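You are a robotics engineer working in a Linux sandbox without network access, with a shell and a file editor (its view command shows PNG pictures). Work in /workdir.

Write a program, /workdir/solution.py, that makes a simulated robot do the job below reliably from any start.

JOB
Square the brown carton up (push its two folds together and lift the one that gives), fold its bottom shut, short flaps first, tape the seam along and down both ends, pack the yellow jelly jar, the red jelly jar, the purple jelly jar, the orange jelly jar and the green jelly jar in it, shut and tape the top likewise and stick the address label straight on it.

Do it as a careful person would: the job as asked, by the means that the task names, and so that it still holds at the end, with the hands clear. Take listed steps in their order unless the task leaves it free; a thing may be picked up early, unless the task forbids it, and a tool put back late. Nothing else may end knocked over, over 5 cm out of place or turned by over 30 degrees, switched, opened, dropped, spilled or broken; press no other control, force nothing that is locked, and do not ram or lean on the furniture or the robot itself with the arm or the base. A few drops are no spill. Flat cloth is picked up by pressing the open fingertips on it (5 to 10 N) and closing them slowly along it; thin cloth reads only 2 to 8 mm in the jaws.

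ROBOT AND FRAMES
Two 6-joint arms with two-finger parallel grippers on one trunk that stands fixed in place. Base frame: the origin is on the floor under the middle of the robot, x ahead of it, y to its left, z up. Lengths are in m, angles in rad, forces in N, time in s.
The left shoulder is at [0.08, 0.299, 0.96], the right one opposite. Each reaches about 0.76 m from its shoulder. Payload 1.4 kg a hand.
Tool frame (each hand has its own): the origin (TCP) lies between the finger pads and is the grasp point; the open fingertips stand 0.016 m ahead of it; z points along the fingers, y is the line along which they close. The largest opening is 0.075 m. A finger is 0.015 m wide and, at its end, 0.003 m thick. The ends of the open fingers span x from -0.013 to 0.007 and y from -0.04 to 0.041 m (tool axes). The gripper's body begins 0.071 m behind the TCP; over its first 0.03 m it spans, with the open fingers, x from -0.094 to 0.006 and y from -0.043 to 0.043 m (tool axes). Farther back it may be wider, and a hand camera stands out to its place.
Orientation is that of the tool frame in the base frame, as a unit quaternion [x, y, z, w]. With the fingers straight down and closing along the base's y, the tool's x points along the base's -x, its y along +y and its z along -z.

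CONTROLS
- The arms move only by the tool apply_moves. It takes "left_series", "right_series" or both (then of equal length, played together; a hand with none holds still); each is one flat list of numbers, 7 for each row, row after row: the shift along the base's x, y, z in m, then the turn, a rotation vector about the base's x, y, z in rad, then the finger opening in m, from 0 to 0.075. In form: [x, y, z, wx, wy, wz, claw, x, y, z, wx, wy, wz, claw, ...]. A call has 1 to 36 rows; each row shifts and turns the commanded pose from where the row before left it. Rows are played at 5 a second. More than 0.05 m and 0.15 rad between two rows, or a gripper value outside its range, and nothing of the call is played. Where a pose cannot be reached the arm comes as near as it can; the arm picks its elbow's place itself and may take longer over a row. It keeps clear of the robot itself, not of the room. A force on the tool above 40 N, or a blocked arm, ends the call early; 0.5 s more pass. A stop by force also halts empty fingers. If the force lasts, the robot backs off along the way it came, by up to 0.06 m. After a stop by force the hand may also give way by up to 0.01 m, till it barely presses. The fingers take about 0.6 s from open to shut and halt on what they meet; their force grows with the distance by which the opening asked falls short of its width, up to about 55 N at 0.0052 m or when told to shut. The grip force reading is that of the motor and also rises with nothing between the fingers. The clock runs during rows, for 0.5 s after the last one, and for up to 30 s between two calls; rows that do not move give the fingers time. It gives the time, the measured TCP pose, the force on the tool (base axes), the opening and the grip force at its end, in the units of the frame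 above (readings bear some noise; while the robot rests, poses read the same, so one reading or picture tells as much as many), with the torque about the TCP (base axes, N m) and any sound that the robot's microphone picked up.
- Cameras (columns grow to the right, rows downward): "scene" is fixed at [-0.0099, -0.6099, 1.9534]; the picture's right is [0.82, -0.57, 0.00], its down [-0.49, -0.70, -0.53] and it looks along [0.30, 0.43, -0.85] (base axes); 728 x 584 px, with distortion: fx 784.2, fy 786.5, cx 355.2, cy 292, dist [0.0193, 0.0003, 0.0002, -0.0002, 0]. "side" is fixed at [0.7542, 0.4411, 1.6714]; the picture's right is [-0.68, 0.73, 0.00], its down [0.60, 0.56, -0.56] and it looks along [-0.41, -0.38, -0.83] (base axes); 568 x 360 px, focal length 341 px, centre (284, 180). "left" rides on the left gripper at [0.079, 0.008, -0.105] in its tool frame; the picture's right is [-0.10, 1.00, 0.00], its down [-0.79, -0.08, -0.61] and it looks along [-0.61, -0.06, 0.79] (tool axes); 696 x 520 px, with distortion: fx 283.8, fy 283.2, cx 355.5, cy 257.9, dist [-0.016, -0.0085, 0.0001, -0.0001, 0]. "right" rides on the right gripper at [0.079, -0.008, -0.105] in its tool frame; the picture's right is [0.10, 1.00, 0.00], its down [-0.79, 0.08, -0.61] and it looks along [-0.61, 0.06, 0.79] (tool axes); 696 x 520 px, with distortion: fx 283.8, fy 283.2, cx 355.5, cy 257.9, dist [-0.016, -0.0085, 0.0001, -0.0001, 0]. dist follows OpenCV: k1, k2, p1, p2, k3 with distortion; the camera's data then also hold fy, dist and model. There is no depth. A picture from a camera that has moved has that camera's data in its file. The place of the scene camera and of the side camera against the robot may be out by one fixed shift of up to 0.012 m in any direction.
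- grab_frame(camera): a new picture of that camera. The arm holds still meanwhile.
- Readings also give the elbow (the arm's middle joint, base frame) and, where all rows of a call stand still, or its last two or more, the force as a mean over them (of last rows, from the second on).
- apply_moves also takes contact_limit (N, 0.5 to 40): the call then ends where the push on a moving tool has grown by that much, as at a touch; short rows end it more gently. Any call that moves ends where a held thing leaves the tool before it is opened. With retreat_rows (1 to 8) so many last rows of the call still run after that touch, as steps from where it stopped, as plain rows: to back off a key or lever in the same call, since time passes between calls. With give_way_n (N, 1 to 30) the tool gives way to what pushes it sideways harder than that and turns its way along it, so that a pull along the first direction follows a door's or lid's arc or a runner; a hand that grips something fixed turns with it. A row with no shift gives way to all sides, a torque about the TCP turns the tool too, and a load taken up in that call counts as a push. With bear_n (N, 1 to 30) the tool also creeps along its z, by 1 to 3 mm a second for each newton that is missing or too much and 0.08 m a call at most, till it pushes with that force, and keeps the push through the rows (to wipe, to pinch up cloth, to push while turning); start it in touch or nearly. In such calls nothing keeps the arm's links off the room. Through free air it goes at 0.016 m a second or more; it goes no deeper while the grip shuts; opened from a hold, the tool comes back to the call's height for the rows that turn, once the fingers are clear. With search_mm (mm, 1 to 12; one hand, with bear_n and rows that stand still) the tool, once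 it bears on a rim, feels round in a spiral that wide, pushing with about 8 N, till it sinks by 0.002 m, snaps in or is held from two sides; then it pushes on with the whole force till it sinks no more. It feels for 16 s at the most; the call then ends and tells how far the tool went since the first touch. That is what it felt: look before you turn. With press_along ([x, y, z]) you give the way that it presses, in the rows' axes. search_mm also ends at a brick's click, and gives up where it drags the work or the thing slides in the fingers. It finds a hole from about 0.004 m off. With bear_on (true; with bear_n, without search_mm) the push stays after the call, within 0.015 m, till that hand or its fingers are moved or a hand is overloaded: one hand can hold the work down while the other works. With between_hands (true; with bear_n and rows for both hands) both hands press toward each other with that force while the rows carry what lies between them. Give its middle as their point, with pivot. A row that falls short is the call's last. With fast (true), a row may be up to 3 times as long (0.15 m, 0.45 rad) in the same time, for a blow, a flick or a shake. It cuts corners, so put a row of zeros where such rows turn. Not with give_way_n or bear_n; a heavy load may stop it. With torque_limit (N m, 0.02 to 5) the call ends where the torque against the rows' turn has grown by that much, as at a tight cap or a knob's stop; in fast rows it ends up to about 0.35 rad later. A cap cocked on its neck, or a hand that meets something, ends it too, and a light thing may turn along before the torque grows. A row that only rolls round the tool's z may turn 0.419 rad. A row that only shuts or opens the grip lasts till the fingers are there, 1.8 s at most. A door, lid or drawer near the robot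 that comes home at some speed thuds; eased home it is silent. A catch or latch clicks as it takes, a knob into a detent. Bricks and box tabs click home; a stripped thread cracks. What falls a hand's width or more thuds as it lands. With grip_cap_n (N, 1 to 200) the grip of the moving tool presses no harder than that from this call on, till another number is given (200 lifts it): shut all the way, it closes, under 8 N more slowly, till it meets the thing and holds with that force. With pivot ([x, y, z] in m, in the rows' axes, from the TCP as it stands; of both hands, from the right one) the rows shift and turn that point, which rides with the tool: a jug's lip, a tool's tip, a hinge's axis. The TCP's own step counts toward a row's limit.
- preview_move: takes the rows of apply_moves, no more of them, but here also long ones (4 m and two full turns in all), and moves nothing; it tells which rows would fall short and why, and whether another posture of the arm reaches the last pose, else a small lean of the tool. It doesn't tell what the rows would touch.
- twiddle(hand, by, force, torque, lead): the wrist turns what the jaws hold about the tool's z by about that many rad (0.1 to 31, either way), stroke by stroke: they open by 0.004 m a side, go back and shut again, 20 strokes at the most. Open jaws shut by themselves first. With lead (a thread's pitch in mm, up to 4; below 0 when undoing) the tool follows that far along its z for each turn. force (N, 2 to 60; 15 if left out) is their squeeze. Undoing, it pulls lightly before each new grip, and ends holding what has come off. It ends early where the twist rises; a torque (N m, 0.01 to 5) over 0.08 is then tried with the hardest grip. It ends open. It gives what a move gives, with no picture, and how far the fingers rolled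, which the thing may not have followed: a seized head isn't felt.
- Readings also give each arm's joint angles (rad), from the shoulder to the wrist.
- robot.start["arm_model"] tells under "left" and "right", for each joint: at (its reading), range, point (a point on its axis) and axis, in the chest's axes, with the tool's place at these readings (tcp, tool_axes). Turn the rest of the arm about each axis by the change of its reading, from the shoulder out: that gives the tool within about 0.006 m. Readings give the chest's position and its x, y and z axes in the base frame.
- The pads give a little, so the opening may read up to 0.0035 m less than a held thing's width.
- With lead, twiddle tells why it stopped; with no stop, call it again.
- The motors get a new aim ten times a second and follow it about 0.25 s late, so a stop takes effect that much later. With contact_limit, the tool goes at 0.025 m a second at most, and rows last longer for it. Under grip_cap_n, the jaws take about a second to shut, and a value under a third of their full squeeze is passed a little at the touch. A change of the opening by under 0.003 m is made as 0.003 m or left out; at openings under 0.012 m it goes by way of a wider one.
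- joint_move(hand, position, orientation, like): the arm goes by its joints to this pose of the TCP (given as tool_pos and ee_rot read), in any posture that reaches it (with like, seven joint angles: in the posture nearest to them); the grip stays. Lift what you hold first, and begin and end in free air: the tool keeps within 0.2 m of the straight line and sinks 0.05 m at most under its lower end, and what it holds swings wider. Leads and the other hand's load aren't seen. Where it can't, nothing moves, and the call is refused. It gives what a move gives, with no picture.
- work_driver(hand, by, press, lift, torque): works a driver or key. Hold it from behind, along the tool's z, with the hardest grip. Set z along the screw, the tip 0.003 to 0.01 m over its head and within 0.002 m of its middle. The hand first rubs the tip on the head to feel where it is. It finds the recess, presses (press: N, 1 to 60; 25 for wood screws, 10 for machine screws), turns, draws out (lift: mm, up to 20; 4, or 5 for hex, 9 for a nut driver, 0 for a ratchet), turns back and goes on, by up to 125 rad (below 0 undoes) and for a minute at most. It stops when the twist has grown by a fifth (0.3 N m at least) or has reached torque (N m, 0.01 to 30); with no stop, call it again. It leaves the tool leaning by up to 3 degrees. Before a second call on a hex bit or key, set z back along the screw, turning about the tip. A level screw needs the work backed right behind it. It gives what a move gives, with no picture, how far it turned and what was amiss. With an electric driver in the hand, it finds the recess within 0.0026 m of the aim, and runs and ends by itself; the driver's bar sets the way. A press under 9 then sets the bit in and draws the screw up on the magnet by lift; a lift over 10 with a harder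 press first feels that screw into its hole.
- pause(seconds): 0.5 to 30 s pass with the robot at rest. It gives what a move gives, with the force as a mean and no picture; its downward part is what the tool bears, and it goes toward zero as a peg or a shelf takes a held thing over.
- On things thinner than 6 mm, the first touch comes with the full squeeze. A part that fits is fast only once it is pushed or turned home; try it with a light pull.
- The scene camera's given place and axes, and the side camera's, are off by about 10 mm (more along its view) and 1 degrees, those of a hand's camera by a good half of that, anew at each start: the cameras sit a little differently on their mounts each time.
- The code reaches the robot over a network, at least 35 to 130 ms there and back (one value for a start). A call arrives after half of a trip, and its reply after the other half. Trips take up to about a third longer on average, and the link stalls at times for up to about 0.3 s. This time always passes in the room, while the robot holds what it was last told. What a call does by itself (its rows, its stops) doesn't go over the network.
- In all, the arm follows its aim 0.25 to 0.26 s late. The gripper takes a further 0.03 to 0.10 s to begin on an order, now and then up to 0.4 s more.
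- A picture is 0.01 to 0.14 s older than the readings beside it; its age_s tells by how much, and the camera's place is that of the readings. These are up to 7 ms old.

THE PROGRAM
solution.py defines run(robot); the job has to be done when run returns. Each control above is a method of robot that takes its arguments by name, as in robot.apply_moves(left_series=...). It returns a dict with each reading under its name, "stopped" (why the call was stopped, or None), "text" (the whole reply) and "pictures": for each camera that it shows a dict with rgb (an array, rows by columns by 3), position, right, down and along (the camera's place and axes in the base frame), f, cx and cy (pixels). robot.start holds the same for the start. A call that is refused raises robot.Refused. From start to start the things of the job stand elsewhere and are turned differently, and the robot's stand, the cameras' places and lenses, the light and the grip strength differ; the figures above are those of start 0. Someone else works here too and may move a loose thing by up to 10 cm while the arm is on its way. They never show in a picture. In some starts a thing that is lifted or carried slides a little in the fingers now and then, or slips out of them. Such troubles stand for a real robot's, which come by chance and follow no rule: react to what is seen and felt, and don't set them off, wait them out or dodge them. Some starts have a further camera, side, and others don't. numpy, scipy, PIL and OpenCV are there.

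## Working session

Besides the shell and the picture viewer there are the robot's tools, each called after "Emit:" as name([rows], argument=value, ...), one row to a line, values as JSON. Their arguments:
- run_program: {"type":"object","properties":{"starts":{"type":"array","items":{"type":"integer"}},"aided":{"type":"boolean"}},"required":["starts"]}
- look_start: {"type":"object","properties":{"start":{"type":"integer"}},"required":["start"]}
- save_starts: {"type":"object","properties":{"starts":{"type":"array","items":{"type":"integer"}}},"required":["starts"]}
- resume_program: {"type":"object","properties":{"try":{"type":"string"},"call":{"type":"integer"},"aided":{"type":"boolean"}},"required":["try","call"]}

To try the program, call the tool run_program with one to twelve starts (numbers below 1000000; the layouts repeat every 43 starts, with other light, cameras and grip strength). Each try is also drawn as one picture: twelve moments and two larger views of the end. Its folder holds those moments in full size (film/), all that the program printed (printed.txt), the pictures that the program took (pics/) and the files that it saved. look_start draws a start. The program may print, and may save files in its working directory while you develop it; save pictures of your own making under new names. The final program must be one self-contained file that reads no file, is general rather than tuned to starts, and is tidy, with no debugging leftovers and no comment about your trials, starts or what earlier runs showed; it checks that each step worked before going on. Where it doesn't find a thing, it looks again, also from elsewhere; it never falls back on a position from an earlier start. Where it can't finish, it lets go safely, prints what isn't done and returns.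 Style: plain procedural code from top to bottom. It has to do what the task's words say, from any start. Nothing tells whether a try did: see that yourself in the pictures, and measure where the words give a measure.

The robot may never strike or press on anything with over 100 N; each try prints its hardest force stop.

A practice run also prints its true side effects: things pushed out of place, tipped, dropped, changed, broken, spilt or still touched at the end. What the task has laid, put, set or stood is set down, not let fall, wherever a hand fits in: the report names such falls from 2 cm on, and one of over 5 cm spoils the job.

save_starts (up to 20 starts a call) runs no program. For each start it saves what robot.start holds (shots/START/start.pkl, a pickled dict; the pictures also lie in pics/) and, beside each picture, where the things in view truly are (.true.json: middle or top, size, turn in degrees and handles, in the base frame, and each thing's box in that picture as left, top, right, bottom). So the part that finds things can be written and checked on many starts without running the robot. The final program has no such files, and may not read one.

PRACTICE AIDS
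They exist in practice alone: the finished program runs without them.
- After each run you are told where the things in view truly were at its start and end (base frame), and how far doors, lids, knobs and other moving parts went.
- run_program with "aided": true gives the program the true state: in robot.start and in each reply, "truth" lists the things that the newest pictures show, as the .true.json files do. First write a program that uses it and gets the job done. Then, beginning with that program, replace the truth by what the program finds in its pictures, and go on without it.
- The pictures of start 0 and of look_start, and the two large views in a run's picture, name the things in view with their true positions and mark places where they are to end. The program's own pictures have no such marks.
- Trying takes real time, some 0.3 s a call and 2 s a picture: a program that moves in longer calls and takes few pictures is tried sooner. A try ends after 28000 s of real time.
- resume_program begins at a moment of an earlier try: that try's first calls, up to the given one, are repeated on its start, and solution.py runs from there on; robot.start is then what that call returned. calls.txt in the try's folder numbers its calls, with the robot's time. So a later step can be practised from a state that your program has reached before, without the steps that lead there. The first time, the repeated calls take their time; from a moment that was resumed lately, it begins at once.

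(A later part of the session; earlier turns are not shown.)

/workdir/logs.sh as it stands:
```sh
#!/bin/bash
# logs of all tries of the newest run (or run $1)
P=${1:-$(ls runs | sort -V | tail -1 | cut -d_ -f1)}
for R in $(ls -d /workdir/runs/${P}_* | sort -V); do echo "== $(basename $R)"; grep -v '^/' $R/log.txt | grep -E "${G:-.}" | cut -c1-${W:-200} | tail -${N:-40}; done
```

Emit:
run_program(starts=[0,5,17], aided=true)

```text
start 0: the program ran to its end; ended at 456 s after 238 calls; force stops 0; side effects: none; picture: runs/123_start0/film.png
truly, at the start (base frame, m): brown carton middle [0.471, 0.103, 0.742], turned -99.0 degrees; jelly jar middle [0.396, 0.29, 0.772], turned 55.0 degrees; brown carton inside top [0.427, 0.11, 0.818], turned -99.0 degrees; jelly jar middle [0.346, 0.448, 0.772], turned -96.0 degrees; jelly jar middle [0.46, 0.433, 0.772], turned 130.0 degrees; jelly jar middle [0.391, -0.45, 0.772], turned 171.0 degrees; jelly jar middle [0.492, -0.428, 0.772], turned 122.0 degrees; address label middle [0.542, 0.301, 0.815], turned -89.0 degrees; brown carton left bottom flap middle [0.393, 0.151, 0.748], turned to 0.0 degrees (shut 90.0, open 0.0); brown carton front bottom flap middle [0.383, 0.117, 0.742], turned to 0.0 degrees (shut 90.0, open 0.0); brown carton left wall middle [0.477, 0.138, 0.748], turned to 2.0 degrees (shut 90.0, open 0.0); label feeder middle [0.568, 0.302, 0.777], turned -89.0 degrees; red tape gun middle [0.499, -0.254, 0.769], turned 5.0 degrees; brown carton left top flap middle [0.561, 0.124, 0.748], turned to 0.0 degrees (shut 90.0, open 0.0); parcel twine middle [0.61, -0.44, 0.778], turned -90.0 degrees; brown carton front top flap middle [0.559, 0.089, 0.742], turned to 0.0 degrees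 (shut 90.0, open 0.0)
truly, at the end (base frame, m): brown carton middle [0.374, 0.055, 0.866], turned -117.0 degrees; jelly jar middle [0.407, 0.309, 0.773], turned 38.0 degrees; brown carton inside top [0.443, 0.02, 0.911], turned -117.0 degrees; jelly jar middle [0.346, 0.448, 0.772], turned -96.0 degrees; jelly jar middle [0.46, 0.433, 0.772], turned 130.0 degrees; jelly jar middle [0.391, -0.45, 0.772], turned 171.0 degrees; jelly jar middle [0.492, -0.428, 0.772], turned 122.0 degrees; address label middle [0.542, 0.301, 0.815], turned -89.0 degrees; brown carton front bottom flap middle [0.377, 0.053, 0.955], turned to 4.1 degrees (shut 90.0, open 0.0); brown carton right wall middle [0.392, -0.081, 0.866], turned to 89.0 degrees (shut 90.0, open 0.0); brown carton right bottom flap middle [0.409, -0.048, 0.921], turned to 77.7 degrees (shut 90.0, open 0.0); brown carton left bottom flap middle [0.477, 0.088, 0.929], turned to 66.4 degrees (shut 90.0, open 0.0); brown carton left wall middle [0.493, 0.119, 0.866], turned to 89.0 degrees (shut 90.0, open 0.0); brown carton right top flap middle [0.392, -0.08, 0.782], turned to 1.2 degrees (shut 90.0, open 0.0); brown carton front top flap middle [0.374, 0.055, 0.778], turned to -0.4 degrees (shut 90.0, open 0.0); red tape gun middle [0.499, -0.254, 0.769], turned 5.0 degrees
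truly, parts that move: brown carton left bottom flap turns from 90 (shut) to 0 (open) degrees: 0 at the start, 0 to 102.1 on the way, 66.4 at the end; brown carton front bottom flap turns from 90 (shut) to 0 (open) degrees: 0 at the start, -9.5 to 15.6 on the way, 4.1 at the end; brown carton left wall turns from 90 (shut) to 0 (open) degrees: 2 at the start, 2 to 107.4 on the way, 89 at the end; brown carton left top flap turns from 90 (shut) to 0 (open) degrees: 0 at the start, -1.3 to 0 on the way, -1.2 at the end; brown carton front top flap turns from 90 (shut) to 0 (open) degrees: 0 at the start, -4.9 to 2 on the way, -0.4 at the end; brown carton right bottom flap turns from 90 (shut) to 0 (open) degrees: -0 at the start, -1.2 to 110 on the way, 77.7 at the end; brown carton right wall turns from 90 (shut) to 0 (open) degrees: 2 at the start, 2 to 93.6 on the way, 89 at the end; brown carton right top flap turns from 90 (shut) to 0 (open) degrees: -0 at the start, -0 to 1.3 on the way, 1.2 at the end
shut and tape: a flap did not fold
shut and tape: the carton is not to be seen
shut and tape: the carton is not to be seen

start 5: the program ran to its end; ended at 749 s after 410 calls; force stops 0; side effects: none; picture: runs/123_start5/film.png
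truly, at the start (base frame, m): brown carton middle [0.475, 0.031, 0.743], turned -111.0 degrees; jelly jar middle [0.492, 0.316, 0.772], turned 178.0 degrees; brown carton inside top [0.433, 0.047, 0.82], turned -111.0 degrees; jelly jar middle [0.385, 0.391, 0.772], turned -88.0 degrees; jelly jar middle [0.496, 0.416, 0.772], turned -75.0 degrees; jelly jar middle [0.439, -0.452, 0.772], turned 23.0 degrees; jelly jar middle [0.527, -0.472, 0.772], turned 128.0 degrees; address label middle [0.641, 0.354, 0.815], turned -88.0 degrees; brown carton right wall middle [0.41, -0.142, 0.744], turned to 2.0 degrees (shut 90.0, open 0.0); brown carton right bottom flap middle [0.33, -0.112, 0.744], turned to -0.0 degrees (shut 90.0, open 0.0); brown carton right top flap middle [0.489, -0.172, 0.745], turned to 0.3 degrees (shut 90.0, open 0.0); brown carton back wall middle [0.422, -0.109, 0.751], turned to 178.0 degrees (shut 90.0, open 0.0); red tape gun middle [0.553, -0.226, 0.769], turned 19.0 degrees; brown carton back bottom flap middle [0.339, -0.078, 0.751], turned to 0.0 degrees (shut 90.0, open 0.0); brown carton back top flap middle [0.505, -0.14, 0.751], turned to 0.2 degrees (shut 90.0, open 0.0); parcel twine middle [0.66, -0.44, 0.778], turned -90.0 degrees
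truly, at the end (base frame, m): brown carton middle [0.437, 0.161, 0.866], turned -108.0 degrees; jelly jar middle [0.492, 0.316, 0.773], turned 178.0 degrees; brown carton inside top [0.51, 0.137, 0.911], turned -108.0 degrees; jelly jar middle [0.385, 0.391, 0.772], turned -88.0 degrees; jelly jar middle [0.496, 0.416, 0.772], turned -75.0 degrees; jelly jar middle [0.439, -0.452, 0.772], turned 23.0 degrees; jelly jar middle [0.527, -0.472, 0.772], turned 128.0 degrees; address label middle [0.641, 0.354, 0.815], turned -88.0 degrees; brown carton front bottom flap middle [0.466, 0.151, 0.94], turned to 53.0 degrees (shut 90.0, open 0.0); brown carton left bottom flap middle [0.531, 0.204, 0.914], turned to 88.8 degrees (shut 90.0, open 0.0); brown carton right bottom flap middle [0.487, 0.063, 0.914], turned to 88.8 degrees (shut 90.0, open 0.0); brown carton left wall middle [0.544, 0.24, 0.866], turned to 87.4 degrees (shut 90.0, open 0.0); brown carton back bottom flap middle [0.552, 0.116, 0.94], turned to 53.0 degrees (shut 90.0, open 0.0); brown carton front top flap middle [0.437, 0.161, 0.778], turned to -0.0 degrees (shut 90.0, open 0.0); brown carton right wall middle [0.474, 0.027, 0.866], turned to 87.4 degrees (shut 90.0, open 0.0); red tape gun middle [0.551, -0.244, 0.769], turned 22.0 degrees
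truly, parts that move: brown carton right wall turns from 90 (shut) to 0 (open) degrees: 2 at the start, 2 to 90.8 on the way, 87.4 at the end; brown carton right bottom flap turns from 90 (shut) to 0 (open) degrees: -0 at the start, -1.2 to 111 on the way, 88.8 at the end; brown carton right top flap turns from 90 (shut) to 0 (open) degrees: 0.3 at the start, 0.3 to 1.3 on the way, 1 at the end; brown carton back wall turns from 90 (shut) to 0 (open) degrees: 178 at the start, 71.9 to 178 on the way, 92.6 at the end; brown carton back bottom flap turns from 90 (shut) to 0 (open) degrees: 0 at the start, -12.7 to 90.3 on the way, 53 at the end; brown carton back top flap turns from 90 (shut) to 0 (open) degrees: 0.2 at the start, -0.3 to 0.3 on the way, 0.1 at the end; brown carton left bottom flap turns from 90 (shut) to 0 (open) degrees: 0 at the start, 0 to 102.7 on the way, 88.8 at the end; brown carton front bottom flap turns from 90 (shut) to 0 (open) degrees: 0 at the start, -9.6 to 90.3 on the way, 53 at the end
shut and tape: a move was stopped (stopped in row 8 (right hand): the held thing left the tool; the commanded pose is now the measured one)
tape right half: a move was stopped (stopped in row 6 (right hand): the held thing left the tool; the commanded pose is now the measured one)
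tape right half: the tape did not stick along the seam
tape right half: the tape did not stick along the seam
shut and tape: a step failed three times
shut and tape: no free way for the right arm

start 17: the program ran to its end; ended at 864 s after 440 calls; force stops 0; side effects: none; picture: runs/123_start17/film.png
truly, at the start (base frame, m): brown carton middle [0.445, 0.085, 0.742], turned -90.0 degrees; jelly jar middle [0.331, 0.439, 0.772], turned 65.0 degrees; brown carton inside top [0.4, 0.085, 0.818], turned -90.0 degrees; jelly jar middle [0.409, 0.342, 0.772], turned -115.0 degrees; jelly jar middle [0.426, 0.441, 0.772], turned -154.0 degrees; jelly jar middle [0.51, -0.43, 0.772], turned -110.0 degrees; jelly jar middle [0.369, -0.496, 0.772], turned 27.0 degrees; address label middle [0.54, 0.305, 0.815], turned -90.0 degrees; red tape gun middle [0.489, -0.303, 0.769], turned 5.0 degrees; parcel twine middle [0.61, -0.49, 0.778], turned -90.0 degrees; brown carton right bottom flap middle [0.36, -0.1, 0.744], turned to -0.0 degrees (shut 90.0, open 0.0); gift tag box middle [0.57, 0.535, 0.755], turned -82.0 degrees; brown carton right wall middle [0.445, -0.1, 0.744], turned to 2.0 degrees (shut 90.0, open 0.0); brown carton back bottom flap middle [0.356, -0.065, 0.751], turned to 0.0 degrees (shut 90.0, open 0.0); brown carton back wall middle [0.445, -0.065, 0.751], turned to 178.0 degrees (shut 90.0, open 0.0); label feeder middle [0.566, 0.305, 0.777], turned -90.0 degrees
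truly, at the end (base frame, m): brown carton middle [0.363, 0.057, 0.866], turned -121.0 degrees; jelly jar middle [0.331, 0.439, 0.772], turned 65.0 degrees; brown carton inside top [0.429, 0.017, 0.911], turned -121.0 degrees; jelly jar middle [0.409, 0.342, 0.772], turned -115.0 degrees; jelly jar middle [0.426, 0.441, 0.772], turned -154.0 degrees; jelly jar middle [0.51, -0.43, 0.772], turned -110.0 degrees; jelly jar middle [0.369, -0.496, 0.772], turned 27.0 degrees; address label middle [0.54, 0.305, 0.815], turned -90.0 degrees; red tape gun middle [0.479, -0.306, 0.769], turned 5.0 degrees; brown carton right wall middle [0.369, -0.082, 0.866], turned to 87.4 degrees (shut 90.0, open 0.0); brown carton right top flap middle [0.369, -0.081, 0.782], turned to 0.7 degrees (shut 90.0, open 0.0); brown carton front bottom flap middle [0.396, 0.037, 0.917], turned to 90.3 degrees (shut 90.0, open 0.0); parcel twine middle [0.61, -0.49, 0.778], turned -90.0 degrees; brown carton left bottom flap middle [0.464, 0.078, 0.913], turned to 90.0 degrees (shut 90.0, open 0.0); brown carton right bottom flap middle [0.39, -0.05, 0.913], turned to 90.0 degrees (shut 90.0, open 0.0); brown carton left wall middle [0.485, 0.11, 0.866], turned to 87.4 degrees (shut 90.0, open 0.0)
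truly, parts that move: brown carton right bottom flap turns from 90 (shut) to 0 (open) degrees: -0 at the start, -0.1 to 111.4 on the way, 90 at the end; brown carton right wall turns from 90 (shut) to 0 (open) degrees: 2 at the start, 2 to 93.5 on the way, 87.4 at the end; brown carton back bottom flap turns from 90 (shut) to 0 (open) degrees: 0 at the start, -8.2 to 90.3 on the way, 90.3 at the end; brown carton back wall turns from 90 (shut) to 0 (open) degrees: 178 at the start, 67.8 to 178 on the way, 92.6 at the end; brown carton left bottom flap turns from 90 (shut) to 0 (open) degrees: 0 at the start, 0 to 108.3 on the way, 90 at the end; brown carton left wall turns from 90 (shut) to 0 (open) degrees: 2 at the start, 2 to 112.2 on the way, 87.4 at the end; brown carton front bottom flap turns from 90 (shut) to 0 (open) degrees: 0 at the start, -10.5 to 90.3 on the way, 90.3 at the end; brown carton left top flap turns from 90 (shut) to 0 (open) degrees: 0 at the start, -0.7 to 0 on the way, -0.6 at the end
shut and tape: the tape did not stick along the seam
shut and tape: the tape did not stick along the seam
shut and tape: the tape did not stick along the seam
```

```bash
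cd /workdir; N=100 W=220 ./logs.sh
```

```text
== 123_start0
0: STEP 0 finding the things 0 0
40: survey 0.67 0.75 0.86 0.75 0.75 0.69 0.77 0.74 0.76 [ 1 0 0 2 -1 -1] [ 1 0 0 1 -2 3]
40: t2m resid [1. 1. 1. 2. 1. 2.]
40: STEP 1 squaring the carton up 75 246
40: park yellow left 0 [0.395 0.31 0.735] 1
44: yellow 0.7 0.72
44: thing yellow [-1 -2 1]
53: down [-0.3 0.8 -2. ] [ 0.7 -0.4 0.7] [0 -1 0]
56: slide [0. 0. 0.] 1.3
62: see 0.67 (0.403,0.037) t1 y-98 s2 [0 0 0 0] |
67: lip 15.508945528397211 [-69.2 88.9 6.8]
72: see 0.62 (0.407,0.035) t-1 y-98 s2 [0 0 0 0] | err[0 0 1] y0.1 s0 t0
77: fold [ -61.6 -111.2 96.8] [ 1.9 -5.8 -0.6]
78: fold [-60.6 51. 144.8] [-1.4 -2.6 0.6]
86: see 0.65 (0.411,0.057) t-1 y-99 s45 [ 0 1 -2 -3] | err[0 1 0] y-0.6 s0 t0 rw44
86: see 0.33 (0.407,0.041) t-2 y-98 s2 [ 2 -1 1 1] | err[16 -51 2] y0.2 s-43 t0 rw44
86: place 0.42 0.025 -118
90: see 0.67 (0.411,0.056) t0 y-99 s45 [ 1 1 -1 -2] | err[0 2 0] y-0.4 s1 t0 rw44
104: see 0.60 (0.462,0.055) t0 y-118 s51 [2 0 0 3] | err[0 0 0] y0.8 s-1 t90 rw52
104: STEP 2 shutting and taping the bottom 189 450
111: fold 0 [-56.5 38.5 -7.3] lb97 rw87
117: see 0.60 (0.424,0.029) t0 y-117 s84 [49 3 -1 0] | err[-1 2 2] y0.8 s-2 t90 lb50 rw85
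129: see 0.56 (0.422,0.025) t0 y-117 s80 [ 49 9 -10 -4] | err[-3 1 2] y0.4 s-0 t89 bb-3 fb-8 lb49 rw80
135: fold 1 [ 47.6 -36.8 -4.5] bb-4 fb-9 lb49 rb100 rw87
141: fold 1 [67.3 10.6 7.5] bb-5 fb-10 lb49 rb83 rw87
149: see 0.63 (0.426,0.034) t0 y-117 s88 [52 94 0 -4] | err[-3 2 2] y0.6 s1 t90 bb-5 lb49 rb86 rw87
154: fold 0 [-17.7 -29.9 6.9] bb-5 lb91 rb103 rw87
167: see 0.54 (0.425,0.031) t-0 y-117 s88 [98 99 1 -4] | err[-1 2 2] y0.4 s1 t90 bb-5 lb102 rb101 rw87
179: TROUBLE shut and tape: a flap did not fold fold:49 < fold_long_flaps:166 < fold_shut:74 < shut_and_tape:79 < persist:45
191: see 0.67 (0.422,0.034) t0 y-116 s88 [88 92 7 28] | err[-1 -1 2] y-0.1 s0 t90 fb5 lb87 rb88 rw88
201: see 0.28 (0.420,0.032) t0 y-115 s88 [88 92 7 0] | err[ 0 1 -21] y0.4 s-1 t99 bb11 fb4 lb73 rb83 rw88
204: see 0.29 (0.424,0.030) t0 y-115 s88 [88 92 7 0] | err[ 0 6 -21] y-0.0 s-1 t99 bb11 fb4 lb73 rb83 rw88
204: TROUBLE shut and tape: the carton is not to be seen see_carton:58 < fold_shut:69 < shut_and_tape:79 < persist:45
216: see 0.69 (0.428,0.024) t-0 y-117 s89 [88 86 5 9] | err[0 -1 2] y-0.5 s0 t90 fb4 lb71 rb83 rw89
227: see 0.33 (0.431,0.025) t0 y-116 s89 [88 86 5 0] | err[-1 0 -9] y1.0 s0 t94 bb7 fb4 lb70 rb78 rw89
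230: see 0.34 (0.430,0.026) t0 y-117 s89 [88 86 5 0] | err[-1 -1 -9] y0.2 s0 t94 bb7 fb4 lb69 rb78 rw89
230: TROUBLE shut and tape: the carton is not to be seen see_carton:58 < fold_shut:69 < shut_and_tape:79 < persist:45
FAIL Trouble('a step failed three times') persist:49 < job:125 < run:5 < run:132
end 238 456
== 123_start5
0: STEP 0 finding the things 0 0
40: survey 0.66 0.73 0.91 0.76 0.74 0.66 0.77 0.71 0.78 [-1 0 0 -1 -1 4] [-2 0 0 3 1 4]
40: t2m resid [1. 2. 2. 2. 1. 3.]
40: STEP 1 squaring the carton up 76 239
40: slide [ 0. 0.1 10. ] 1.0
46: see 0.66 (0.392,-0.025) t2 y-112 s2 [0 0 0 0] | err[-3 2 0] y-0.1 s0 t1 rw2
58: see 0.69 (0.411,0.046) t0 y-103 s2 [0 0 0 0] | err[-4 1 2] y-0.9 s-0 t0 rw2
58: slide [0. 0. 0.] 0.97
64: see 0.70 (0.412,0.042) t-2 y-103 s2 [0 0 0 0] | err[-1 -1 0] y-0.5 s0 t0
68: lip 14.430515705219914 [-69.9 89.3 6.5]
73: see 0.69 (0.416,0.040) t-0 y-104 s2 [0 0 0 0] | err[-1 -1 0] y-0.6 s-0 t0
78: fold [ -60.6 -109.8 98.8] [-1.9 -3.5 -0.9] rb4
79: fold [-65.1 51.9 145.7] [-3.4 -2.9 2. ] rb2
87: see 0.64 (0.422,0.063) t1 y-104 s45 [ 0 1 -2 -3] | err[-2 0 0] y-0.1 s1 t0 rw45
87: see 0.41 (0.415,0.046) t-1 y-105 s2 [ 2 0 1 -4] | err[15 -52 3] y-0.4 s-43 t0 rw45
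87: place 0.42 0.025 -118
92: see 0.72 (0.423,0.065) t1 y-105 s45 [-2 0 -1 -3] | err[-5 1 -1] y-0.2 s0 t0 rw45
106: see 0.58 (0.459,0.055) t0 y-118 s50 [-3 1 4 -1] | err[-3 1 -2] y0.7 s-0 t91 rw50
106: STEP 2 shutting and taping the bottom 199 488
113: fold 0 [-56.7 38.4 -10.7] lb101
119: see 0.61 (0.419,0.024) t0 y-117 s86 [50 4 0 -1] | err[-1 3 0] y0.6 s-1 t90 lb51
131: see 0.61 (0.418,0.024) t0 y-118 s81 [50 6 -4 -5] | err[-3 0 0] y-0.8 s0 t89 bb-3 fb-8 lb51 rw81
#132 [254] travel R[0.424 -0.191 1.048] e[0 0 0] r0 F[1 0 1] o0 g40 STOP stopped in row 8 (right hand): the held thing left the tool; the commanded pose
132: TROUBLE shut and tape: a move was stopped (stopped in row 8 (right hand): the held thing left the tool; the commanded pose is now the measured one) play:179 < play:60 < move_both:183 < move:191 < travel:102 < fold_r
145: see 0.66 (0.419,0.018) t0 y-118 s83 [50 0 -2 -7] | err[-2 1 0] y-0.3 s0 t90 bb-5 fb-5 lb50 rw83
154: see 0.53 (0.419,0.021) t0 y-118 s83 [50 0 -2 -7] | err[-4 1 -1] y-0.2 s0 t90 bb-6 fb-5 lb50 rw83
159: fold 0 [-50.6 42.2 -6.4] bb-6 lb96 rw87
165: see 0.59 (0.414,0.015) t0 y-117 s86 [60 3 -1 -7] | err[-1 1 0] y0.0 s-1 t90 bb-6 lb61
177: see 0.59 (0.411,0.009) t0 y-118 s81 [50 4 -6 -6] | err[-1 0 0] y-0.6 s0 t89 bb-5 fb-9 lb52 rw80
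183: fold 1 [ 46.6 -36.3 -5.9] bb-5 fb-9 lb52 rb104 rw87
189: fold 1 [70.9 5.9 -3.8] bb-5 fb-9 lb52 rb111 rw87
197: see 0.59 (0.417,0.016) t0 y-117 s88 [ 52 103 0 -6] | err[-2 3 0] y0.1 s0 t90 bb-5 lb52 rb111 rw87
202: fold 0 [-15.8 -27.4 5. ] bb-5 lb93 rb111 rw87
215: see 0.56 (0.416,0.015) t0 y-119 s88 [100 97 0 -6] | err[-1 3 0] y-1.5 s0 t90 bb-5 lb103 rb104 rw87
234: fold 2 [ 5.8 -19. 3.9] bb43 fb90 ft-2 lb90 rb90 rw89
243: see 0.53 (0.421,0.010) t0 y-120 s88 [90 90 90 28] | err[-1 1 0] y0.1 s-2 t90 bb30 fb90 ft-5 lb90 rb90 rw89
252: fold 3 [70.4 16.6 6.6] bb90 fb90 lb90 rb90 rw89
259: see 0.51 (0.416,0.015) t0 y-120 s88 [90 90 52 90] | err[-4 0 0] y-0.0 s-1 t90 bb90 fb53 lb90 rb90 rw89
269: fold 2 [-61.8 -1.3 5.4] bb90 fb90 lb90 rb90 rw89
275: see 0.53 (0.420,0.014) t0 y-119 s88 [90 90 89 89] | err[-4 4 0] y1.8 s-1 t90 bb85 fb90 lb90 rb90 rw89
279: tape gun 0.67 0.71
279: thing tape gun h[2 1 -1]r[4 2 -1]
#283 [502] take_gun R[0.521 -0.263 0.87 ] e[0 0 0] r0 F[0 0 0] o0 g37 STOP stopped in row 6 (right hand): the held thing left the tool; the commanded pose
283: TROUBLE tape right half: a move was stopped (stopped in row 6 (right hand): the held thing left the tool; the commanded pose is now the measured one) play:179 < play:60 < move_both:183 < move:191 < take_gun:38 < tap
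292: see 0.58 (0.420,0.015) t0 y-121 s90 [92 90 87 78] | err[-5 1 0] y-0.3 s1 t90 bb80 fb85 lb90 rb89 rw89
313: tape gun 0.75 0.91
317: tape gun 0.71 0.69
317: thing tape gun h[1 0 -2]r[1 0 -2]
330: see 0.57 (0.420,0.014) t0 y-121 s90 [92 90 87 78] | err[-4 1 0] y-0.2 s1 t90 bb78 fb82 lb89 rb89
334: roll [128. 2. -48.] h[-1 -7 -5]r[0 -4 3] err[-4 1 0] y-0.2 s1 t90
335: roll [120. 4. -27.] h[-2 -8 -6]r[-4 -5 1] err[3 -2 0] y-1.2 s2 t90 rip
336: roll [123. 3. -3.] h[-1 -7 -6]r[-1 -3 2] err[4 -1 0] y-1.2 s2 t90
337: roll [100. 8. 13.] h[0 -7 -6]r[1 -7 4] err[15 -4 0] y-3.2 s2 t90
338: roll [125. -14. -33.] h[-3 -6 -6]r[-4 -8 0] err[15 -4 0] y-3.2 s2 t90
339: roll [110. -16. -35.] h[-3 -8 -6]r[-2 -6 0] err[15 -4 0] y-3.2 s2 t90 snap
340: roll [106. -15. -46.] h[-4 -6 -7]r[-4 -9 0] err[15 -4 0] y-3.2 s2 t90
341: roll [ 98. -14. -54.] h[-4 -7 -6]r[-4 -10 1] err[22 -4 0] y-3.2 s2 t90
342: roll [ 90. -12. -59.] h[-5 -7 -5]r[-4 -11 0] err[29 -4 0] y-3.2 s2 t90
343: roll [43. 12. 2.] h[0 -7 -7]r[0 -7 2] err[78 -6 0] y-3.2 s2 t90 rip
344: roll [ 62. 7. 119.] h[1 -7 -9]r[2 -5 -1] err[79 -6 0] y-3.2 s2 t90 snap
344: TROUBLE tape right half: the tape did not stick along the seam end_strip:123 < tape_right_half:170 < persist:45
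349: down [-0.9 1.6 -1.1] [-2.9 0.1 -1.1] h[1 1 -1]r[ 1 -2 -11]
356: see 0.25 (0.441,0.036) t0 y-122 s98 [88 89 81 77] | err[49 2 0] y-4.2 s11 t90 bb73 fb75 lb89 rb89 rw88
359: see 0.71 (0.467,0.079) t0 y-117 s88 [101 90 80 82] | err[-2 1 0] y-0.1 s0 t90 bb73 fb75 lb89 rb89 rw88
363: tape gun 0.69 0.69
363: thing tape gun h[2 1 -1]r[3 2 -1]
373: see 0.68 (0.467,0.078) t0 y-117 s88 [101 90 80 82] | err[-1 2 0] y0.2 s0 t90 bb73 fb75 lb89 rb89 rw87
376: roll [125. 1. -48.] h[1 -5 -4]r[1 -4 -6] err[-1 2 0] y0.2 s0 t90
377: roll [119. 2. -30.] h[-1 -6 -4]r[-1 -5 -11] err[5 2 0] y-1.8 s0 t90 rip
378: roll [124. -0. -5.] h[1 -5 -6]r[0 -6 -6] err[5 2 0] y-1.8 s0 t90
379: roll [103. 8. 12.] h[2 -6 -6]r[2 -5 -8] err[11 2 0] y-2.8 s0 t90
380: roll [133. -19. -40.] h[-2 -5 -5]r[ 0 -7 -10] err[11 2 0] y-2.8 s0 t90 snap
381: roll [118. -19. -45.] h[-2 -6 -4]r[0 -7 -7] err[11 2 0] y-2.8 s0 t90
382: roll [109. -19. -55.] h[-2 -6 -5]r[ 0 -10 -7] err[11 2 0] y-2.8 s0 t90
383: roll [103. -16. -64.] h[-2 -5 -4]r[-2 -9 -8] err[17 2 0] y-2.8 s0 t90
384: roll [ 94. -14. -70.] h[-4 -6 -5]r[-3 -9 -8] err[25 1 0] y-2.8 s0 t90
385: roll [43. 8. -2.] h[1 -7 -4]r[2 -8 -6] err[77 1 0] y-2.8 s0 t90 rip
386: roll [82. -1. 80.] h[1 -7 -6]r[-1 -9 -6] err[77 1 -2] y-3.8 s0 t90
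386: TROUBLE tape right half: the tape did not stick along the seam end_strip:123 < tape_right_half:170 < persist:45
391: down [-0.5 1.3 -1.4] [-0.4 0.5 -3.4] h[1 1 0]r[ 2 -2 -14]
394: TROUBLE shut and tape: a step failed three times persist:49 < shut_and_tape:80 < persist:45
404: see 0.66 (0.502,0.120) t0 y-110 s84 [84 87 56 89] | err[4 0 0] y-0.3 s-3 t90 bb53 fb53 lb89 rb89 rw87
404: TROUBLE shut and tape: no free way for the right arm route:91 < travel:99 < pinch_flap:87 < fold_shut:64 < shut_and_tape:79 < persist:45
FAIL Trouble('a step failed three times') persist:49 < job:125 < run:5 < run:132
end 410 749
== 123_start17
0: STEP 0 finding the things 0 0
40: survey 0.72 0.7 0.85 0.72 0.71 0.7 0.73 0.71 0.63 [ 1 0 0 -1 2 2] [ 2 0 0 -6 1 -4]
40: t2m resid [3. 1. 2. 3. 4. 2.]
40: STEP 1 squaring the carton up 78 239
40: slide [0. 0. 0.] 0.82
46: see 0.54 (0.406,0.028) t2 y-88 s2 [0 0 0 0] | err[-4 1 0] y0.2 s0 t0
51: lip 16.014306161989623 [-70.1 90.3 7.4]
56: see 0.54 (0.412,0.028) t-0 y-89 s2 [0 0 0 0] | err[-3 1 -2] y-0.2 s0 t0
61: fold [ -68. -114. 94.2] [-1. -5.4 1.8] fb2 rb4
62: fold [-65.9 50.8 141.9] [ 0.3 -1.8 -0.5] rb6
70: see 0.65 (0.411,0.050) t2 y-88 s50 [ 1 1 -5 0] | err[1 3 0] y0.7 s1 t0 rw49
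70: see 0.28 (0.407,0.023) t-3 y-88 s2 [ 2 -2 2 1] | err[27 -56 5] y0.6 s-47 t0 rw49
70: place 0.42 0.025 -118
75: see 0.58 (0.411,0.051) t2 y-89 s50 [-1 2 -5 0] | err[-1 3 -1] y0.6 s0 t0 rw49
85: see 0.53 (0.449,0.057) t0 y-118 s60 [-2 11 0 2] | err[-2 0 -1] y0.4 s2 t90 rw58
85: STEP 2 shutting and taping the bottom 169 388
92: fold 0 [-57.1 34.1 -14.2] lb108
98: see 0.53 (0.422,0.031) t0 y-117 s86 [59 10 -1 0] | err[-1 1 0] y0.7 s-1 t90 lb59 rw87
110: see 0.55 (0.421,0.025) t0 y-118 s81 [55 6 -8 0] | err[-2 0 1] y0.3 s-0 t89 fb-9 lb55 rw81
116: fold 1 [ 47.1 -37.1 -7.7] fb-7 lb55 rb106 rw87
122: fold 1 [66.2 10.2 1.6] fb-10 lb55 rb97 rw87
130: see 0.53 (0.426,0.032) t0 y-116 s87 [ 51 100 -2 -6] | err[1 0 2] y1.4 s-0 t90 lb55 rb103 rw87
135: fold 0 [-18.5 -29.5 4. ] lb96 rb111 rw87
148: see 0.52 (0.425,0.028) t0 y-116 s87 [94 99 0 -5] | err[7 1 2] y0.1 s-0 t90 ft3 lb106 rb105 rw87
167: fold 2 [ 4.5 -17.8 5.1] bb43 fb90 ft-2 lb90 rb90 rw89
176: see 0.51 (0.442,0.023) t-0 y-119 s87 [90 90 90 24] | err[1 0 2] y0.3 s-0 t90 bb30 fb90 ft-5 lb90 rb90 rw87
185: fold 3 [69.7 17.7 7.4] bb90 fb90 lb90 rb90 rw87
191: see 0.55 (0.435,0.028) t0 y-119 s87 [90 90 52 91] | err[0 -1 2] y0.2 s-0 t90 bb90 fb53 lb90 rb90 rw87
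197: fold 2 [-63.4 -2.6 5.9] bb90 fb90 lb90 rb90 rw87
203: see 0.61 (0.434,0.028) t0 y-119 s87 [90 90 90 86] | err[1 -1 2] y0.2 s-0 t90 bb85 fb90 lb90 rb90 rw87
207: tape gun 0.67 0.74
207: thing tape gun h[0 -5 1]r[-1 -3 1]
217: see 0.58 (0.436,0.028) t0 y-118 s87 [90 90 90 86] | err[0 0 2] y1.0 s-0 t90 bb85 fb90 lb90 rb90
224: roll [127. 2. -47.] h[0 -1 -3]r[0 -2 -5] err[0 0 2] y1.0 s-0 t90
225: roll [129. -4. -40.] h[2 2 -1]r[3 1 -2] err[0 0 2] y1.0 s-0 t90 rip
226: roll [128. 2. -5.] h[-1 -3 -2]r[0 -4 -6] err[0 0 2] y1.0 s-0 t90
227: roll [86. 5. 22.] h[-1 -2 -4]r[-1 -1 -8] err[0 0 2] y1.0 s-0 t90
228: roll [97. 7. 18.] h[-5 -2 -4]r[-5 -2 -9] err[0 0 2] y1.0 s-0 t90 rip
229: roll [82. 9. 18.] h[-4 -2 -5]r[-5 -1 -10] err[0 0 2] y1.0 s-0 t90 rip
230: roll [60. 9. 17.] h[-5 -2 -4]r[-3 0 -9] err[0 0 2] y1.0 s-0 t90 rip
231: roll [40. 10. 18.] h[-4 -1 -5]r[-5 0 -11] err[0 0 2] y1.0 s-0 t90 rip
232: roll [19. 10. 18.] h[-5 -2 -5]r[-5 -1 -10] err[0 0 2] y1.0 s-0 t90 rip
233: roll [15. 4. 28.] h[-1 -2 -3]r[-2 -3 -3] err[0 0 2] y1.0 s-0 t90
234: roll [ 62. 2. 117.] h[0 -3 -4]r[-1 -2 -5] err[0 0 2] y1.0 s-0 t90 snap
257: see 0.63 (0.437,0.026) t0 y-119 s87 [90 90 90 86] | err[2 2 2] y0.2 s-0 t90 bb90 fb90 lb90 rb90 rw87
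266: roll [-126. 4. -39.] h[-1 -3 4]r[0 -4 -5] err[2 2 2] y0.2 s-0 t90
267: roll [-125. 3. -32.] h[0 -3 5]r[1 -5 -6] err[2 2 2] y0.2 s-0 t90 rip
268: roll [-124. 3. -2.] h[-1 -3 5]r[1 -8 -7] err[2 2 2] y0.2 s-0 t90
269: roll [-93. 5. 18.] h[-1 -2 5]r[-1 -4 -6] err[2 2 2] y0.2 s-0 t90
270: roll [-96. 3. 16.] h[0 -1 5]r[2 -4 -7] err[2 2 2] y0.2 s-0 t90 rip
271: roll [-86. 6. 17.] h[-1 -2 5]r[0 -3 -7] err[2 2 2] y0.2 s-0 t90
276: roll [-42. 6. 17.] h[-1 -3 5]r[-1 -2 -7] err[2 2 2] y0.2 s-0 t90 rip
277: roll [-1. 5. 16.] h[0 -2 5]r[0 -1 -7] err[2 2 2] y0.2 s-0 t90 rip, rip
278: roll [41. 5. 17.] h[-1 -3 5]r[1 -2 -7] err[2 2 2] y0.2 s-0 t90
279: roll [52. -0. 34.] h[-1 -3 4]r[0 -6 -6] err[2 2 2] y0.2 s-0 t90 rip
280: roll [ 3. -0. 125.] h[0 -1 7]r[0 -3 -6] err[2 2 2] y0.2 s-0 t90 snap
280: TROUBLE shut and tape: the tape did not stick along the seam end_strip:123 < tape_left_half:188 < shut_and_tape:85 < persist:45
297: down [ 2. -0. -0.8] [-0.3 -0.5 -3.8] h[-1 -4 3]r[-1 -4 -17]
304: see 0.56 (0.439,0.028) t-0 y-119 s87 [90 91 92 91] | err[0 2 2] y0.2 s-1 t90 fb90 lb90 rb90 rw87
308: tape gun 0.67 0.71
308: thing tape gun h[0 -1 1]r[2 -5 1]
328: see 0.62 (0.438,0.026) t0 y-119 s87 [90 91 92 91] | err[2 2 2] y0.5 s-1 t90 bb90 fb90 lb90 rb90 rw87
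333: roll [-127. 2. -41.] h[1 -2 3]r[1 -3 -8] err[2 2 2] y0.5 s-1 t90
334: roll [-126. 1. -34.] h[0 -1 3]r[1 -4 -8] err[2 2 2] y0.5 s-1 t90 rip
335: roll [-124. 1. -5.] h[1 -3 4]r[2 -7 -7] err[2 2 2] y0.5 s-1 t90
336: roll [-92. 4. 16.] h[1 -2 4]r[1 -5 -8] err[2 2 2] y0.5 s-1 t90
337: roll [-94. 1. 15.] h[1 -1 4]r[2 -2 -8] err[2 2 2] y0.5 s-1 t90 rip
338: roll [-83. 5. 15.] h[1 -2 4]r[1 -2 -7] err[2 2 2] y0.5 s-1 t90
343: roll [-43. 5. 16.] h[0 -1 4]r[1 -2 -9] err[2 2 2] y0.5 s-1 t90 rip
344: roll [-2. 7. 16.] h[-1 -2 4]r[2 -3 -8] err[2 2 2] y0.5 s-1 t90
345: roll [41. 8. 16.] h[0 -2 5]r[0 -3 -9] err[2 2 2] y0.5 s-1 t90 snap
346: roll [53. -2. 29.] h[0 -3 4]r[1 -6 -8] err[2 2 2] y0.5 s-1 t90
347: roll [ 2. 0. 123.] h[0 -2 5]r[0 -2 -9] err[2 2 2] y0.5 s-1 t90
347: TROUBLE shut and tape: the tape did not stick along the seam end_strip:123 < tape_left_half:188 < shut_and_tape:85 < persist:45
365: down [ 0. 0.3 -1.5] [ 0.2 -0.8 0.2] h[1 -4 3]r[ 3 -5 -17]
372: see 0.57 (0.439,0.029) t-0 y-119 s86 [91 92 94 91] | err[-1 1 2] y0.3 s-1 t90 fb90 lb90 rb90 rw87
376: tape gun 0.69 0.7
376: thing tape gun h[-1 -5 1]r[0 -2 1]
398: see 0.62 (0.440,0.030) t0 y-119 s86 [91 92 94 91] | err[-2 2 2] y0.2 s-1 t90 bb90 fb90 lb90 rb90 rw87
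405: roll [-125. 2. -41.] h[-2 -3 4]r[1 -2 -8] err[-2 2 2] y0.2 s-1 t90
406: roll [-123. 1. -32.] h[0 -1 4]r[1 -4 -8] err[-2 2 2] y0.2 s-1 t90 rip
407: roll [-124. 2. -4.] h[0 -2 5]r[2 -5 -8] err[-2 2 2] y0.2 s-1 t90
408: roll [-92. 6. 18.] h[-1 -3 5]r[1 -3 -8] err[-2 2 2] y0.2 s-1 t90
409: roll [-95. 4. 17.] h[0 -2 5]r[-2 -3 -7] err[-2 2 2] y0.2 s-1 t90 rip
410: roll [-85. 6. 17.] h[0 -2 5]r[0 -3 -6] err[-2 2 2] y0.2 s-1 t90
415: roll [-45. 8. 17.] h[-1 -2 5]r[-1 -2 -7] err[-2 2 2] y0.2 s-1 t90
416: roll [-3. 7. 17.] h[-1 -2 4]r[0 -5 -7] err[-2 2 2] y0.2 s-1 t90
417: roll [40. 7. 18.] h[-2 -2 5]r[-1 -4 -9] err[-2 2 2] y0.2 s-1 t90 snap
418: roll [53. -2. 30.] h[0 -3 5]r[0 -4 -8] err[-2 2 2] y0.2 s-1 t90
419: roll [ 4. -0. 123.] h[0 -2 5]r[0 -5 -6] err[-2 2 2] y0.2 s-1 t90
419: TROUBLE shut and tape: the tape did not stick along the seam end_strip:123 < tape_left_half:188 < shut_and_tape:85 < persist:45
437: down [-0.3 1.6 0.2] [-0.1 0.7 -1.8] h[-1 -4 3]r[ 0 -4 -18]
FAIL Trouble('a step failed three times') persist:49 < job:125 < run:5 < run:132
end 440 864
```

```bash
cd /workdir; cat src/k_carry.py src/l_tape.py
```

```text
# ---------------------------------------------------------------- carrying things

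GUN_NOSE = balls((-0.035, 0.02, 0, 0.028), (0, 0, 0.015, 0.013), (0, 0, -0.015, 0.013), (-0.005, 0.045, 0, 0.026))
GUN_BALLS = np.vstack([GUN_NOSE, balls(*[(x, 0.0335, 0, 0.017) for x in (-0.275, -0.25, -0.225, -0.2, -0.175)]),
                       np.c_[circle(ROLL, 0.028, 6)[0], [0.028] * 6]])
BODIES = {GUN: (GUN_BALLS, 3.7, vec(-0.114, 0.044, 0)), LABEL: (balls(), 0.0, 0 * EZ),
          **{name: (balls((0, 0, 0.024, 0.025), (0, 0, 0.042, 0.025)), 1.2, 0.03 * EZ) for name in JARS}}


def hold(hand, name, p, R):
    """Notes how a thing lies in the hand."""
    place, axes = where(hand)
    S.grip[hand] = grip = SimpleNamespace(name=name, p=(p - place) @ axes, R=axes.T @ R)
    shape, weight, middle = BODIES[name]
    S.held[hand], S.load[hand] = placed(shape, grip.p, grip.R), (weight, grip.p + grip.R @ middle)
    S.things.pop(name, None)


def unhold(hand):
    S.grip[hand], S.held[hand], S.load[hand] = None, balls(), NO_LOAD


def held_pose(hand):
    p, R = where(hand)
    return p + R @ S.grip[hand].p, R @ S.grip[hand].R


def bring(hand, p, R, push=0 * EZ):
    """The waypoint that puts the held thing at this pose, where it pushes with its origin."""
    axes = R @ S.grip[hand].R.T
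    place = p - axes @ S.grip[hand].p
    return place, axes, S.aim[hand][2], np.r_[push, np.cross(p - place - axes @ TIP, push)]


def seek(name):
    found = find_thing(look_around(), name)
    if not found:
        raise Trouble(f"the {name} is not to be seen")
    S.things[name] = found


def see_thing(name, hand):
    """Looks at a thing from close by; tells if it is where it was thought to be."""
    old = S.things.pop(name)
    found = find_thing([look(hand), look(SCENE)], name, old)
    if not found:
        seek(name)
        return False
    S.things[name] = found
    note("thing", name, herr(name, found.p, found.R))
    return np.linalg.norm(found.p - old.p) + 0.15 * np.linalg.norm(rotvec(found.R @ old.R.T)) < 0.015


def approach(hand, name, grip_on, back):
    """Brings the open hand before a thing, which may have been moved meanwhile, and gives the pose for gripping it."""
    if name not in S.things:
        seek(name)
    for _ in range(4):
        travel(hand, backed(grip_on(S.things[name]), back))
        if see_thing(name, hand):
            S.taken_from[name] = S.things[name]
            return grip_on(S.things[name])
    raise Trouble(f"the {name} does not keep its place")


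def close(hand):
    move(hand, *[pose(hand, claw=0.0)] * 3)


def set_down(hand, p, R, claw):
    """Lowers the held thing till it stands, and opens the hand."""
    move(hand, bring(hand, p + 0.012 * EZ, R), speed=0.08)
    settle(hand, within=0.002, most=4)
    move(hand, bring(hand, p - 0.002 * EZ, R), speed=0.03)
    note("down", miss(hand)[:3] * 1000, force(hand), herr(S.grip[hand].name, *held_pose(hand)))
    S.things[S.grip[hand].name] = thing(S.grip[hand].name, p, R)
    unhold(hand)
    move(hand, *[S.aim[hand]] * 2, *[pose(hand, claw=claw)] * 3)


# ---------------------------------------------------------------- taping

GUN_GRIPS = {RIGHT: (vec(-0.196, 0.0335, 0.003), pointing(0, 30)), LEFT: (vec(-0.239, 0.0335, 0.005), tool_axes(rot_y(rad(10)) @ EZ, EX))}
HANDOVER_AXES = rot_z(rad(8)) @ rot_y(rad(5)) @ rot_x(rad(90))
HANDOVER = vec(0.39, -0.03, 1.07) - HANDOVER_AXES @ (-0.22, 0.0335, 0), HANDOVER_AXES
ROLLER, LEG, TAPE_FORCE, DROOP = 0.012, 0.042, 5.5, 2.5
TOP, HOLDING_FORCE, STEADYING = CARD + ROLLER, 11, pointing(180, 40)
END, LEAN = {RIGHT: 1.0, LEFT: -1.0}, {RIGHT: 28, LEFT: 23}


def gun_grip(hand, p, R, claw):
    return p + R @ GUN_GRIPS[hand][0], R @ GUN_GRIPS[hand][1], claw, NO_PUSH


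def holds_gun(hand):
    return holds(hand, 0.015, 0.03)


def hold_gun(hand, p, R, droop=0.0):
    """The pads turn the handle flush with them; held level, the gun then droops between them."""
    place, axes = where(hand)
    gripped = (place - p) @ R * (1, 0, 1) + HANDLE[0] * EY
    R = turn(np.cross(R[:, 1], axes[:, 1] * np.sign(R[:, 1] @ axes[:, 1]))) @ R @ rot_y(rad(droop))
    hold(hand, GUN, place - R @ gripped, R)


def take_gun():
    goal = approach(RIGHT, GUN, lambda gun: gun_grip(RIGHT, gun.p, gun.R, 0.055), 0.06)
    gun = S.things[GUN]
    move(RIGHT, backed(goal, 0.04), goal, speed=0.06)
    settle(RIGHT)
    close(RIGHT)
    if not holds_gun(RIGHT):
        raise Trouble("the tape gun was missed")
    hold_gun(RIGHT, gun.p, gun.R, DROOP)
    move(RIGHT, bring(RIGHT, gun.p + 0.02 * EZ, gun.R), bring(RIGHT, gun.p + 0.09 * EZ, gun.R), speed=0.1)


def put_gun_back():
    if S.grip[LEFT]:
        hand_over(LEFT)
        rest(LEFT)
    p, R = S.taken_from[GUN].p, S.taken_from[GUN].R
    hold_gun(RIGHT, *held_pose(RIGHT), DROOP)
    travel(RIGHT, bring(RIGHT, p + 0.07 * EZ, R))
    set_down(RIGHT, p, R, 0.05)
    move(RIGHT, backed(S.aim[RIGHT], 0.07), speed=0.1)


def hand_over(giver):
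    taker = OTHER[giver]
    travel(giver, bring(giver, *HANDOVER))
    travel(taker, backed(gun_grip(taker, *HANDOVER, 0.06), 0.07))
    p, R = held_pose(giver)
    move(taker, gun_grip(taker, p, R, 0.06), speed=0.08)
    settle(taker)
    close(taker)
    if not holds_gun(taker):
        raise Trouble("the tape gun was missed")
    hold_gun(taker, *held_pose(giver))
    unhold(giver)
    move_both({taker: [S.aim[taker]] * 5, giver: [S.aim[giver]] * 2 + [pose(giver, claw=0.06)] * 3})
    move(giver, backed(S.aim[giver], 0.08), speed=0.1)


def gun_on_seam(hand, along, z, w=0.0, lean=0):
    """The roller on the seam, at this distance from the middle toward the hand's end; the handle leans back by lean more than usual."""
    out, a = END[hand] * EX, rad(LEAN[hand] + lean)
    ahead = -(out * np.sin(a) + EZ * np.cos(a))
    axes = np.column_stack([ahead, np.cross(np.cross(out, EZ), ahead), np.cross(out, EZ)])
    return S.box.middle + S.box.axes @ (along * out + (0, w, z)), S.box.axes @ axes


def roller(hand, along, z, w=0.0, push=(0, 0), lean=0):
    return bring(hand, *gun_on_seam(hand, along, z, w, lean), S.box.axes @ (push[0] * END[hand], 0, push[1]))


def roll(hand, *path, speed=0.04):
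    """Rolls while the other hand keeps the carton from sliding; tells if tape was heard coming off."""
    move_both(braced(hand, path), speed)
    if not holds_gun(hand):
        raise Trouble("the tape gun slipped")
    note("roll", ((held_pose(hand)[0] - S.box.middle) @ S.box.axes * 1000).round(), herr(GUN, *held_pose(hand)), terr(S.box), S.reply.get("heard", ""))
    return "rip" in str(S.reply.get("heard"))


def tape_end_wall(hand):
    """Lays tape up the end wall; tells the roller's place across the seam at which it took."""
    wall = HALF_LENGTH + CARD + ROLLER
    for w in (0, -0.007, 0.007, -0.014, 0.014):
        move(hand, roller(hand, wall + 0.012, -LEG, w), speed=0.06)
        settle(hand, within=0.001, most=4)
        roll(hand, roller(hand, wall - 0.006, -LEG, w), speed=0.03)
        started = roll(hand, *[roller(hand, wall, z, w, (-TAPE_FORCE, 0)) for z in (-LEG, -LEG + 0.012)], speed=0.02)
        if started:
            roll(hand, *[roller(hand, wall, z, w, (-f, 0)) for z, f in ((-0.014, TAPE_FORCE), (-0.006, 3), (-0.003, 0))], speed=0.025)
            return w
        roll(hand, roller(hand, wall + 0.012, -LEG + 0.012, w))
    raise Trouble("the tape did not stick")


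def run_along(hand, w, *places):
    """Presses tape on the seam up to each of the places; tells for each if tape came off."""
    return [roll(hand, roller(hand, along, TOP - 0.003, w, (0, -TAPE_FORCE), 3), speed=0.03) for along in places]


def begin_strip(hand):
    """Up the end wall, over the edge and onto the seam; tells the roller's place across it."""
    w = tape_end_wall(hand)
    roll(hand, *[roller(hand, *place, w) for place in ((0.128, 0.012), (0.116, 0.027), (0.094, 0.027), (0.094, TOP - 0.008))], speed=0.05)
    run_along(hand, w, 0.094, 0.076)
    return w


def end_strip(hand, w, stop):
    """Along the seam to stop; lifting the gun back then cuts the tape."""
    laid = run_along(hand, w, *np.linspace(0.076, stop, 4)[1:])
    roll(hand, roller(hand, stop, TOP - 0.003, w, (0, -2), 12), roller(hand, stop, TOP + 0.015, w, lean=16), speed=0.03)
    roll(hand, roller(hand, stop + 0.02, 0.06, w, lean=14), roller(hand, stop + 0.05, 0.12, w, lean=12), speed=0.08)
    if not all(laid):
        raise Trouble("the tape did not stick along the seam")


def hover(hand):
    travel(hand, roller(hand, 0.16, 0.0))
    move(hand, roller(hand, 0.15, -LEG), speed=0.1)


def steady(u):
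    """The right hand's open fingertips, on both sides of the seam, keep the carton in place."""
    move(RIGHT, at(u, 0, 0.014, STEADYING, 0.04), at(u, 0, 0.001, STEADYING, 0.04), speed=0.06)
    push_with(RIGHT, -HOLDING_FORCE * EZ)


def lift_off(hand):
    ease(hand)
    shift(hand, 0.06 * EZ, speed=0.08)


def push_carton(place, inward, middle, yaw):
    """The left fingertips push the shut carton at a place on a wall, and keep to it on the way to the new pose."""
    def pusher(share, off, up=0.0, press=0):
        base = frame(*blend(start, (middle, rot_z(rad(yaw))), share))
        return on(base, place - (0.004 + off) * inward + up * EZ, ACROSS_FLAT, 0.0, press * inward)

    start = S.box.middle, S.box.axes
    travel(LEFT, pusher(0, 0.02, 0.04))
    move(LEFT, pusher(0, 0.012), pusher(0, 0), *[pusher(share, 0, 0, 2) for share in np.linspace(0.15, 1, 6)], speed=0.04)
    move(LEFT, pusher(1, 0.015), pusher(1, 0.02, 0.08), speed=0.08)
    expect(x=middle[0], y=middle[1], yaw=yaw)
    rest(LEFT)
    see_carton(0.012, 6)


def make_room():
    """Pushes the carton to the right if the feeder leaves the gun no room at its left end."""
    for _ in range(2):
        if room_for(placed(GUN_NOSE, *gun_on_seam(LEFT, 0.15, -LEG))) < 0.01 and S.box.middle[1] > -0.05:
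            note("room")
            push_carton(vec(-HALF_LENGTH - CARD, -0.055, -0.018), EX, S.box.middle + (0.005, -0.055, 0), S.box.yaw)


def tape_right_half():
    """The left hand holds the flaps down meanwhile."""
    take_gun()
    hover(RIGHT)
    see_carton(0.003, 1)
    end_strip(RIGHT, begin_strip(RIGHT), 0.012)


def tape_left_half():
    """The left hand lays a strip from its end till it overlaps the first one; the right hand keeps the carton in place."""
    if not S.grip[RIGHT]:
        take_gun()
    travel(RIGHT, bring(RIGHT, *HANDOVER))
    make_room()
    hand_over(RIGHT)
    hover(LEFT)
    travel(RIGHT, at(0.025, 0, 0.05, STEADYING, 0.04))
    see_carton(0.005, 2)
    steady(0.025)
    w = begin_strip(LEFT)
    ease(RIGHT)
    shift(RIGHT, 0.014 * EZ)
    steady(0.088)
    end_strip(LEFT, w, -0.048)
```

```bash
cd /workdir; for r in runs/123_*; do echo $r; ls -l --time-style=full-iso $r | awk '{print $7,$9}' | cut -c1-8,19-; ls -l --time-style=full-iso $r/my/*.png | awk '{print $7,$9}' | sed 's/\.[0-9]* .*my./ /' | awk 'NR%9==1' | tr '\n' ';'; echo; done; nproc; uptime
```

```text
runs/123_start0
 
00:00:00 calls.txt
23:19:38 film
00:00:00 film.png
23:19:16 hist.pkl
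23:19:16 log.txt
23:18:23 my
23:18:17 pics
23:18:23 printed.txt
23:19:16 replies.pkl
22:59:01 solution.py
23:01:17 survey.pkl
22:59:12 003_left.png;22:59:50 020_right.png;23:03:07 040_scene.png;23:04:59 084_left.png;23:07:57 116_right.png;23:12:00 166_right.png;23:15:27 203_right.png;23:18:13 229_right.png;
runs/123_start17
 
00:00:00 calls.txt
23:38:16 film
00:00:00 film.png
23:37:48 hist.pkl
23:37:48 log.txt
23:34:48 my
23:34:45 pics
23:36:13 printed.txt
23:37:48 replies.pkl
22:59:03 solution.py
23:01:12 survey.pkl
22:59:14 003_left.png;22:59:52 020_right.png;23:03:01 040_scene.png;23:04:27 070_scene.png;23:08:15 108_left.png;23:13:06 174_left.png;23:16:02 206_right.png;23:25:57 303_right.png;23:32:33 372_scene.png;
runs/123_start5
 
00:00:00 calls.txt
23:34:51 film
00:00:00 film.png
23:34:33 hist.pkl
23:34:33 log.txt
23:34:02 my
23:33:55 pics
23:34:09 printed.txt
23:34:33 replies.pkl
22:59:01 solution.py
23:01:13 survey.pkl
22:59:10 003_left.png;22:59:48 020_right.png;23:03:00 040_scene.png;23:04:11 064_scene.png;23:06:59 104_left.png;23:10:23 143_left.png;23:13:20 175_left.png;23:18:22 241_left.png;23:21:39 278_right.png;23:24:11 307_right.png;23:28:59 355_right.png;23:31:25 373_scene.png;
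2
 23:39:02 up 14:08,  0 users,  load average: 0.12, 0.12, 0.27
```

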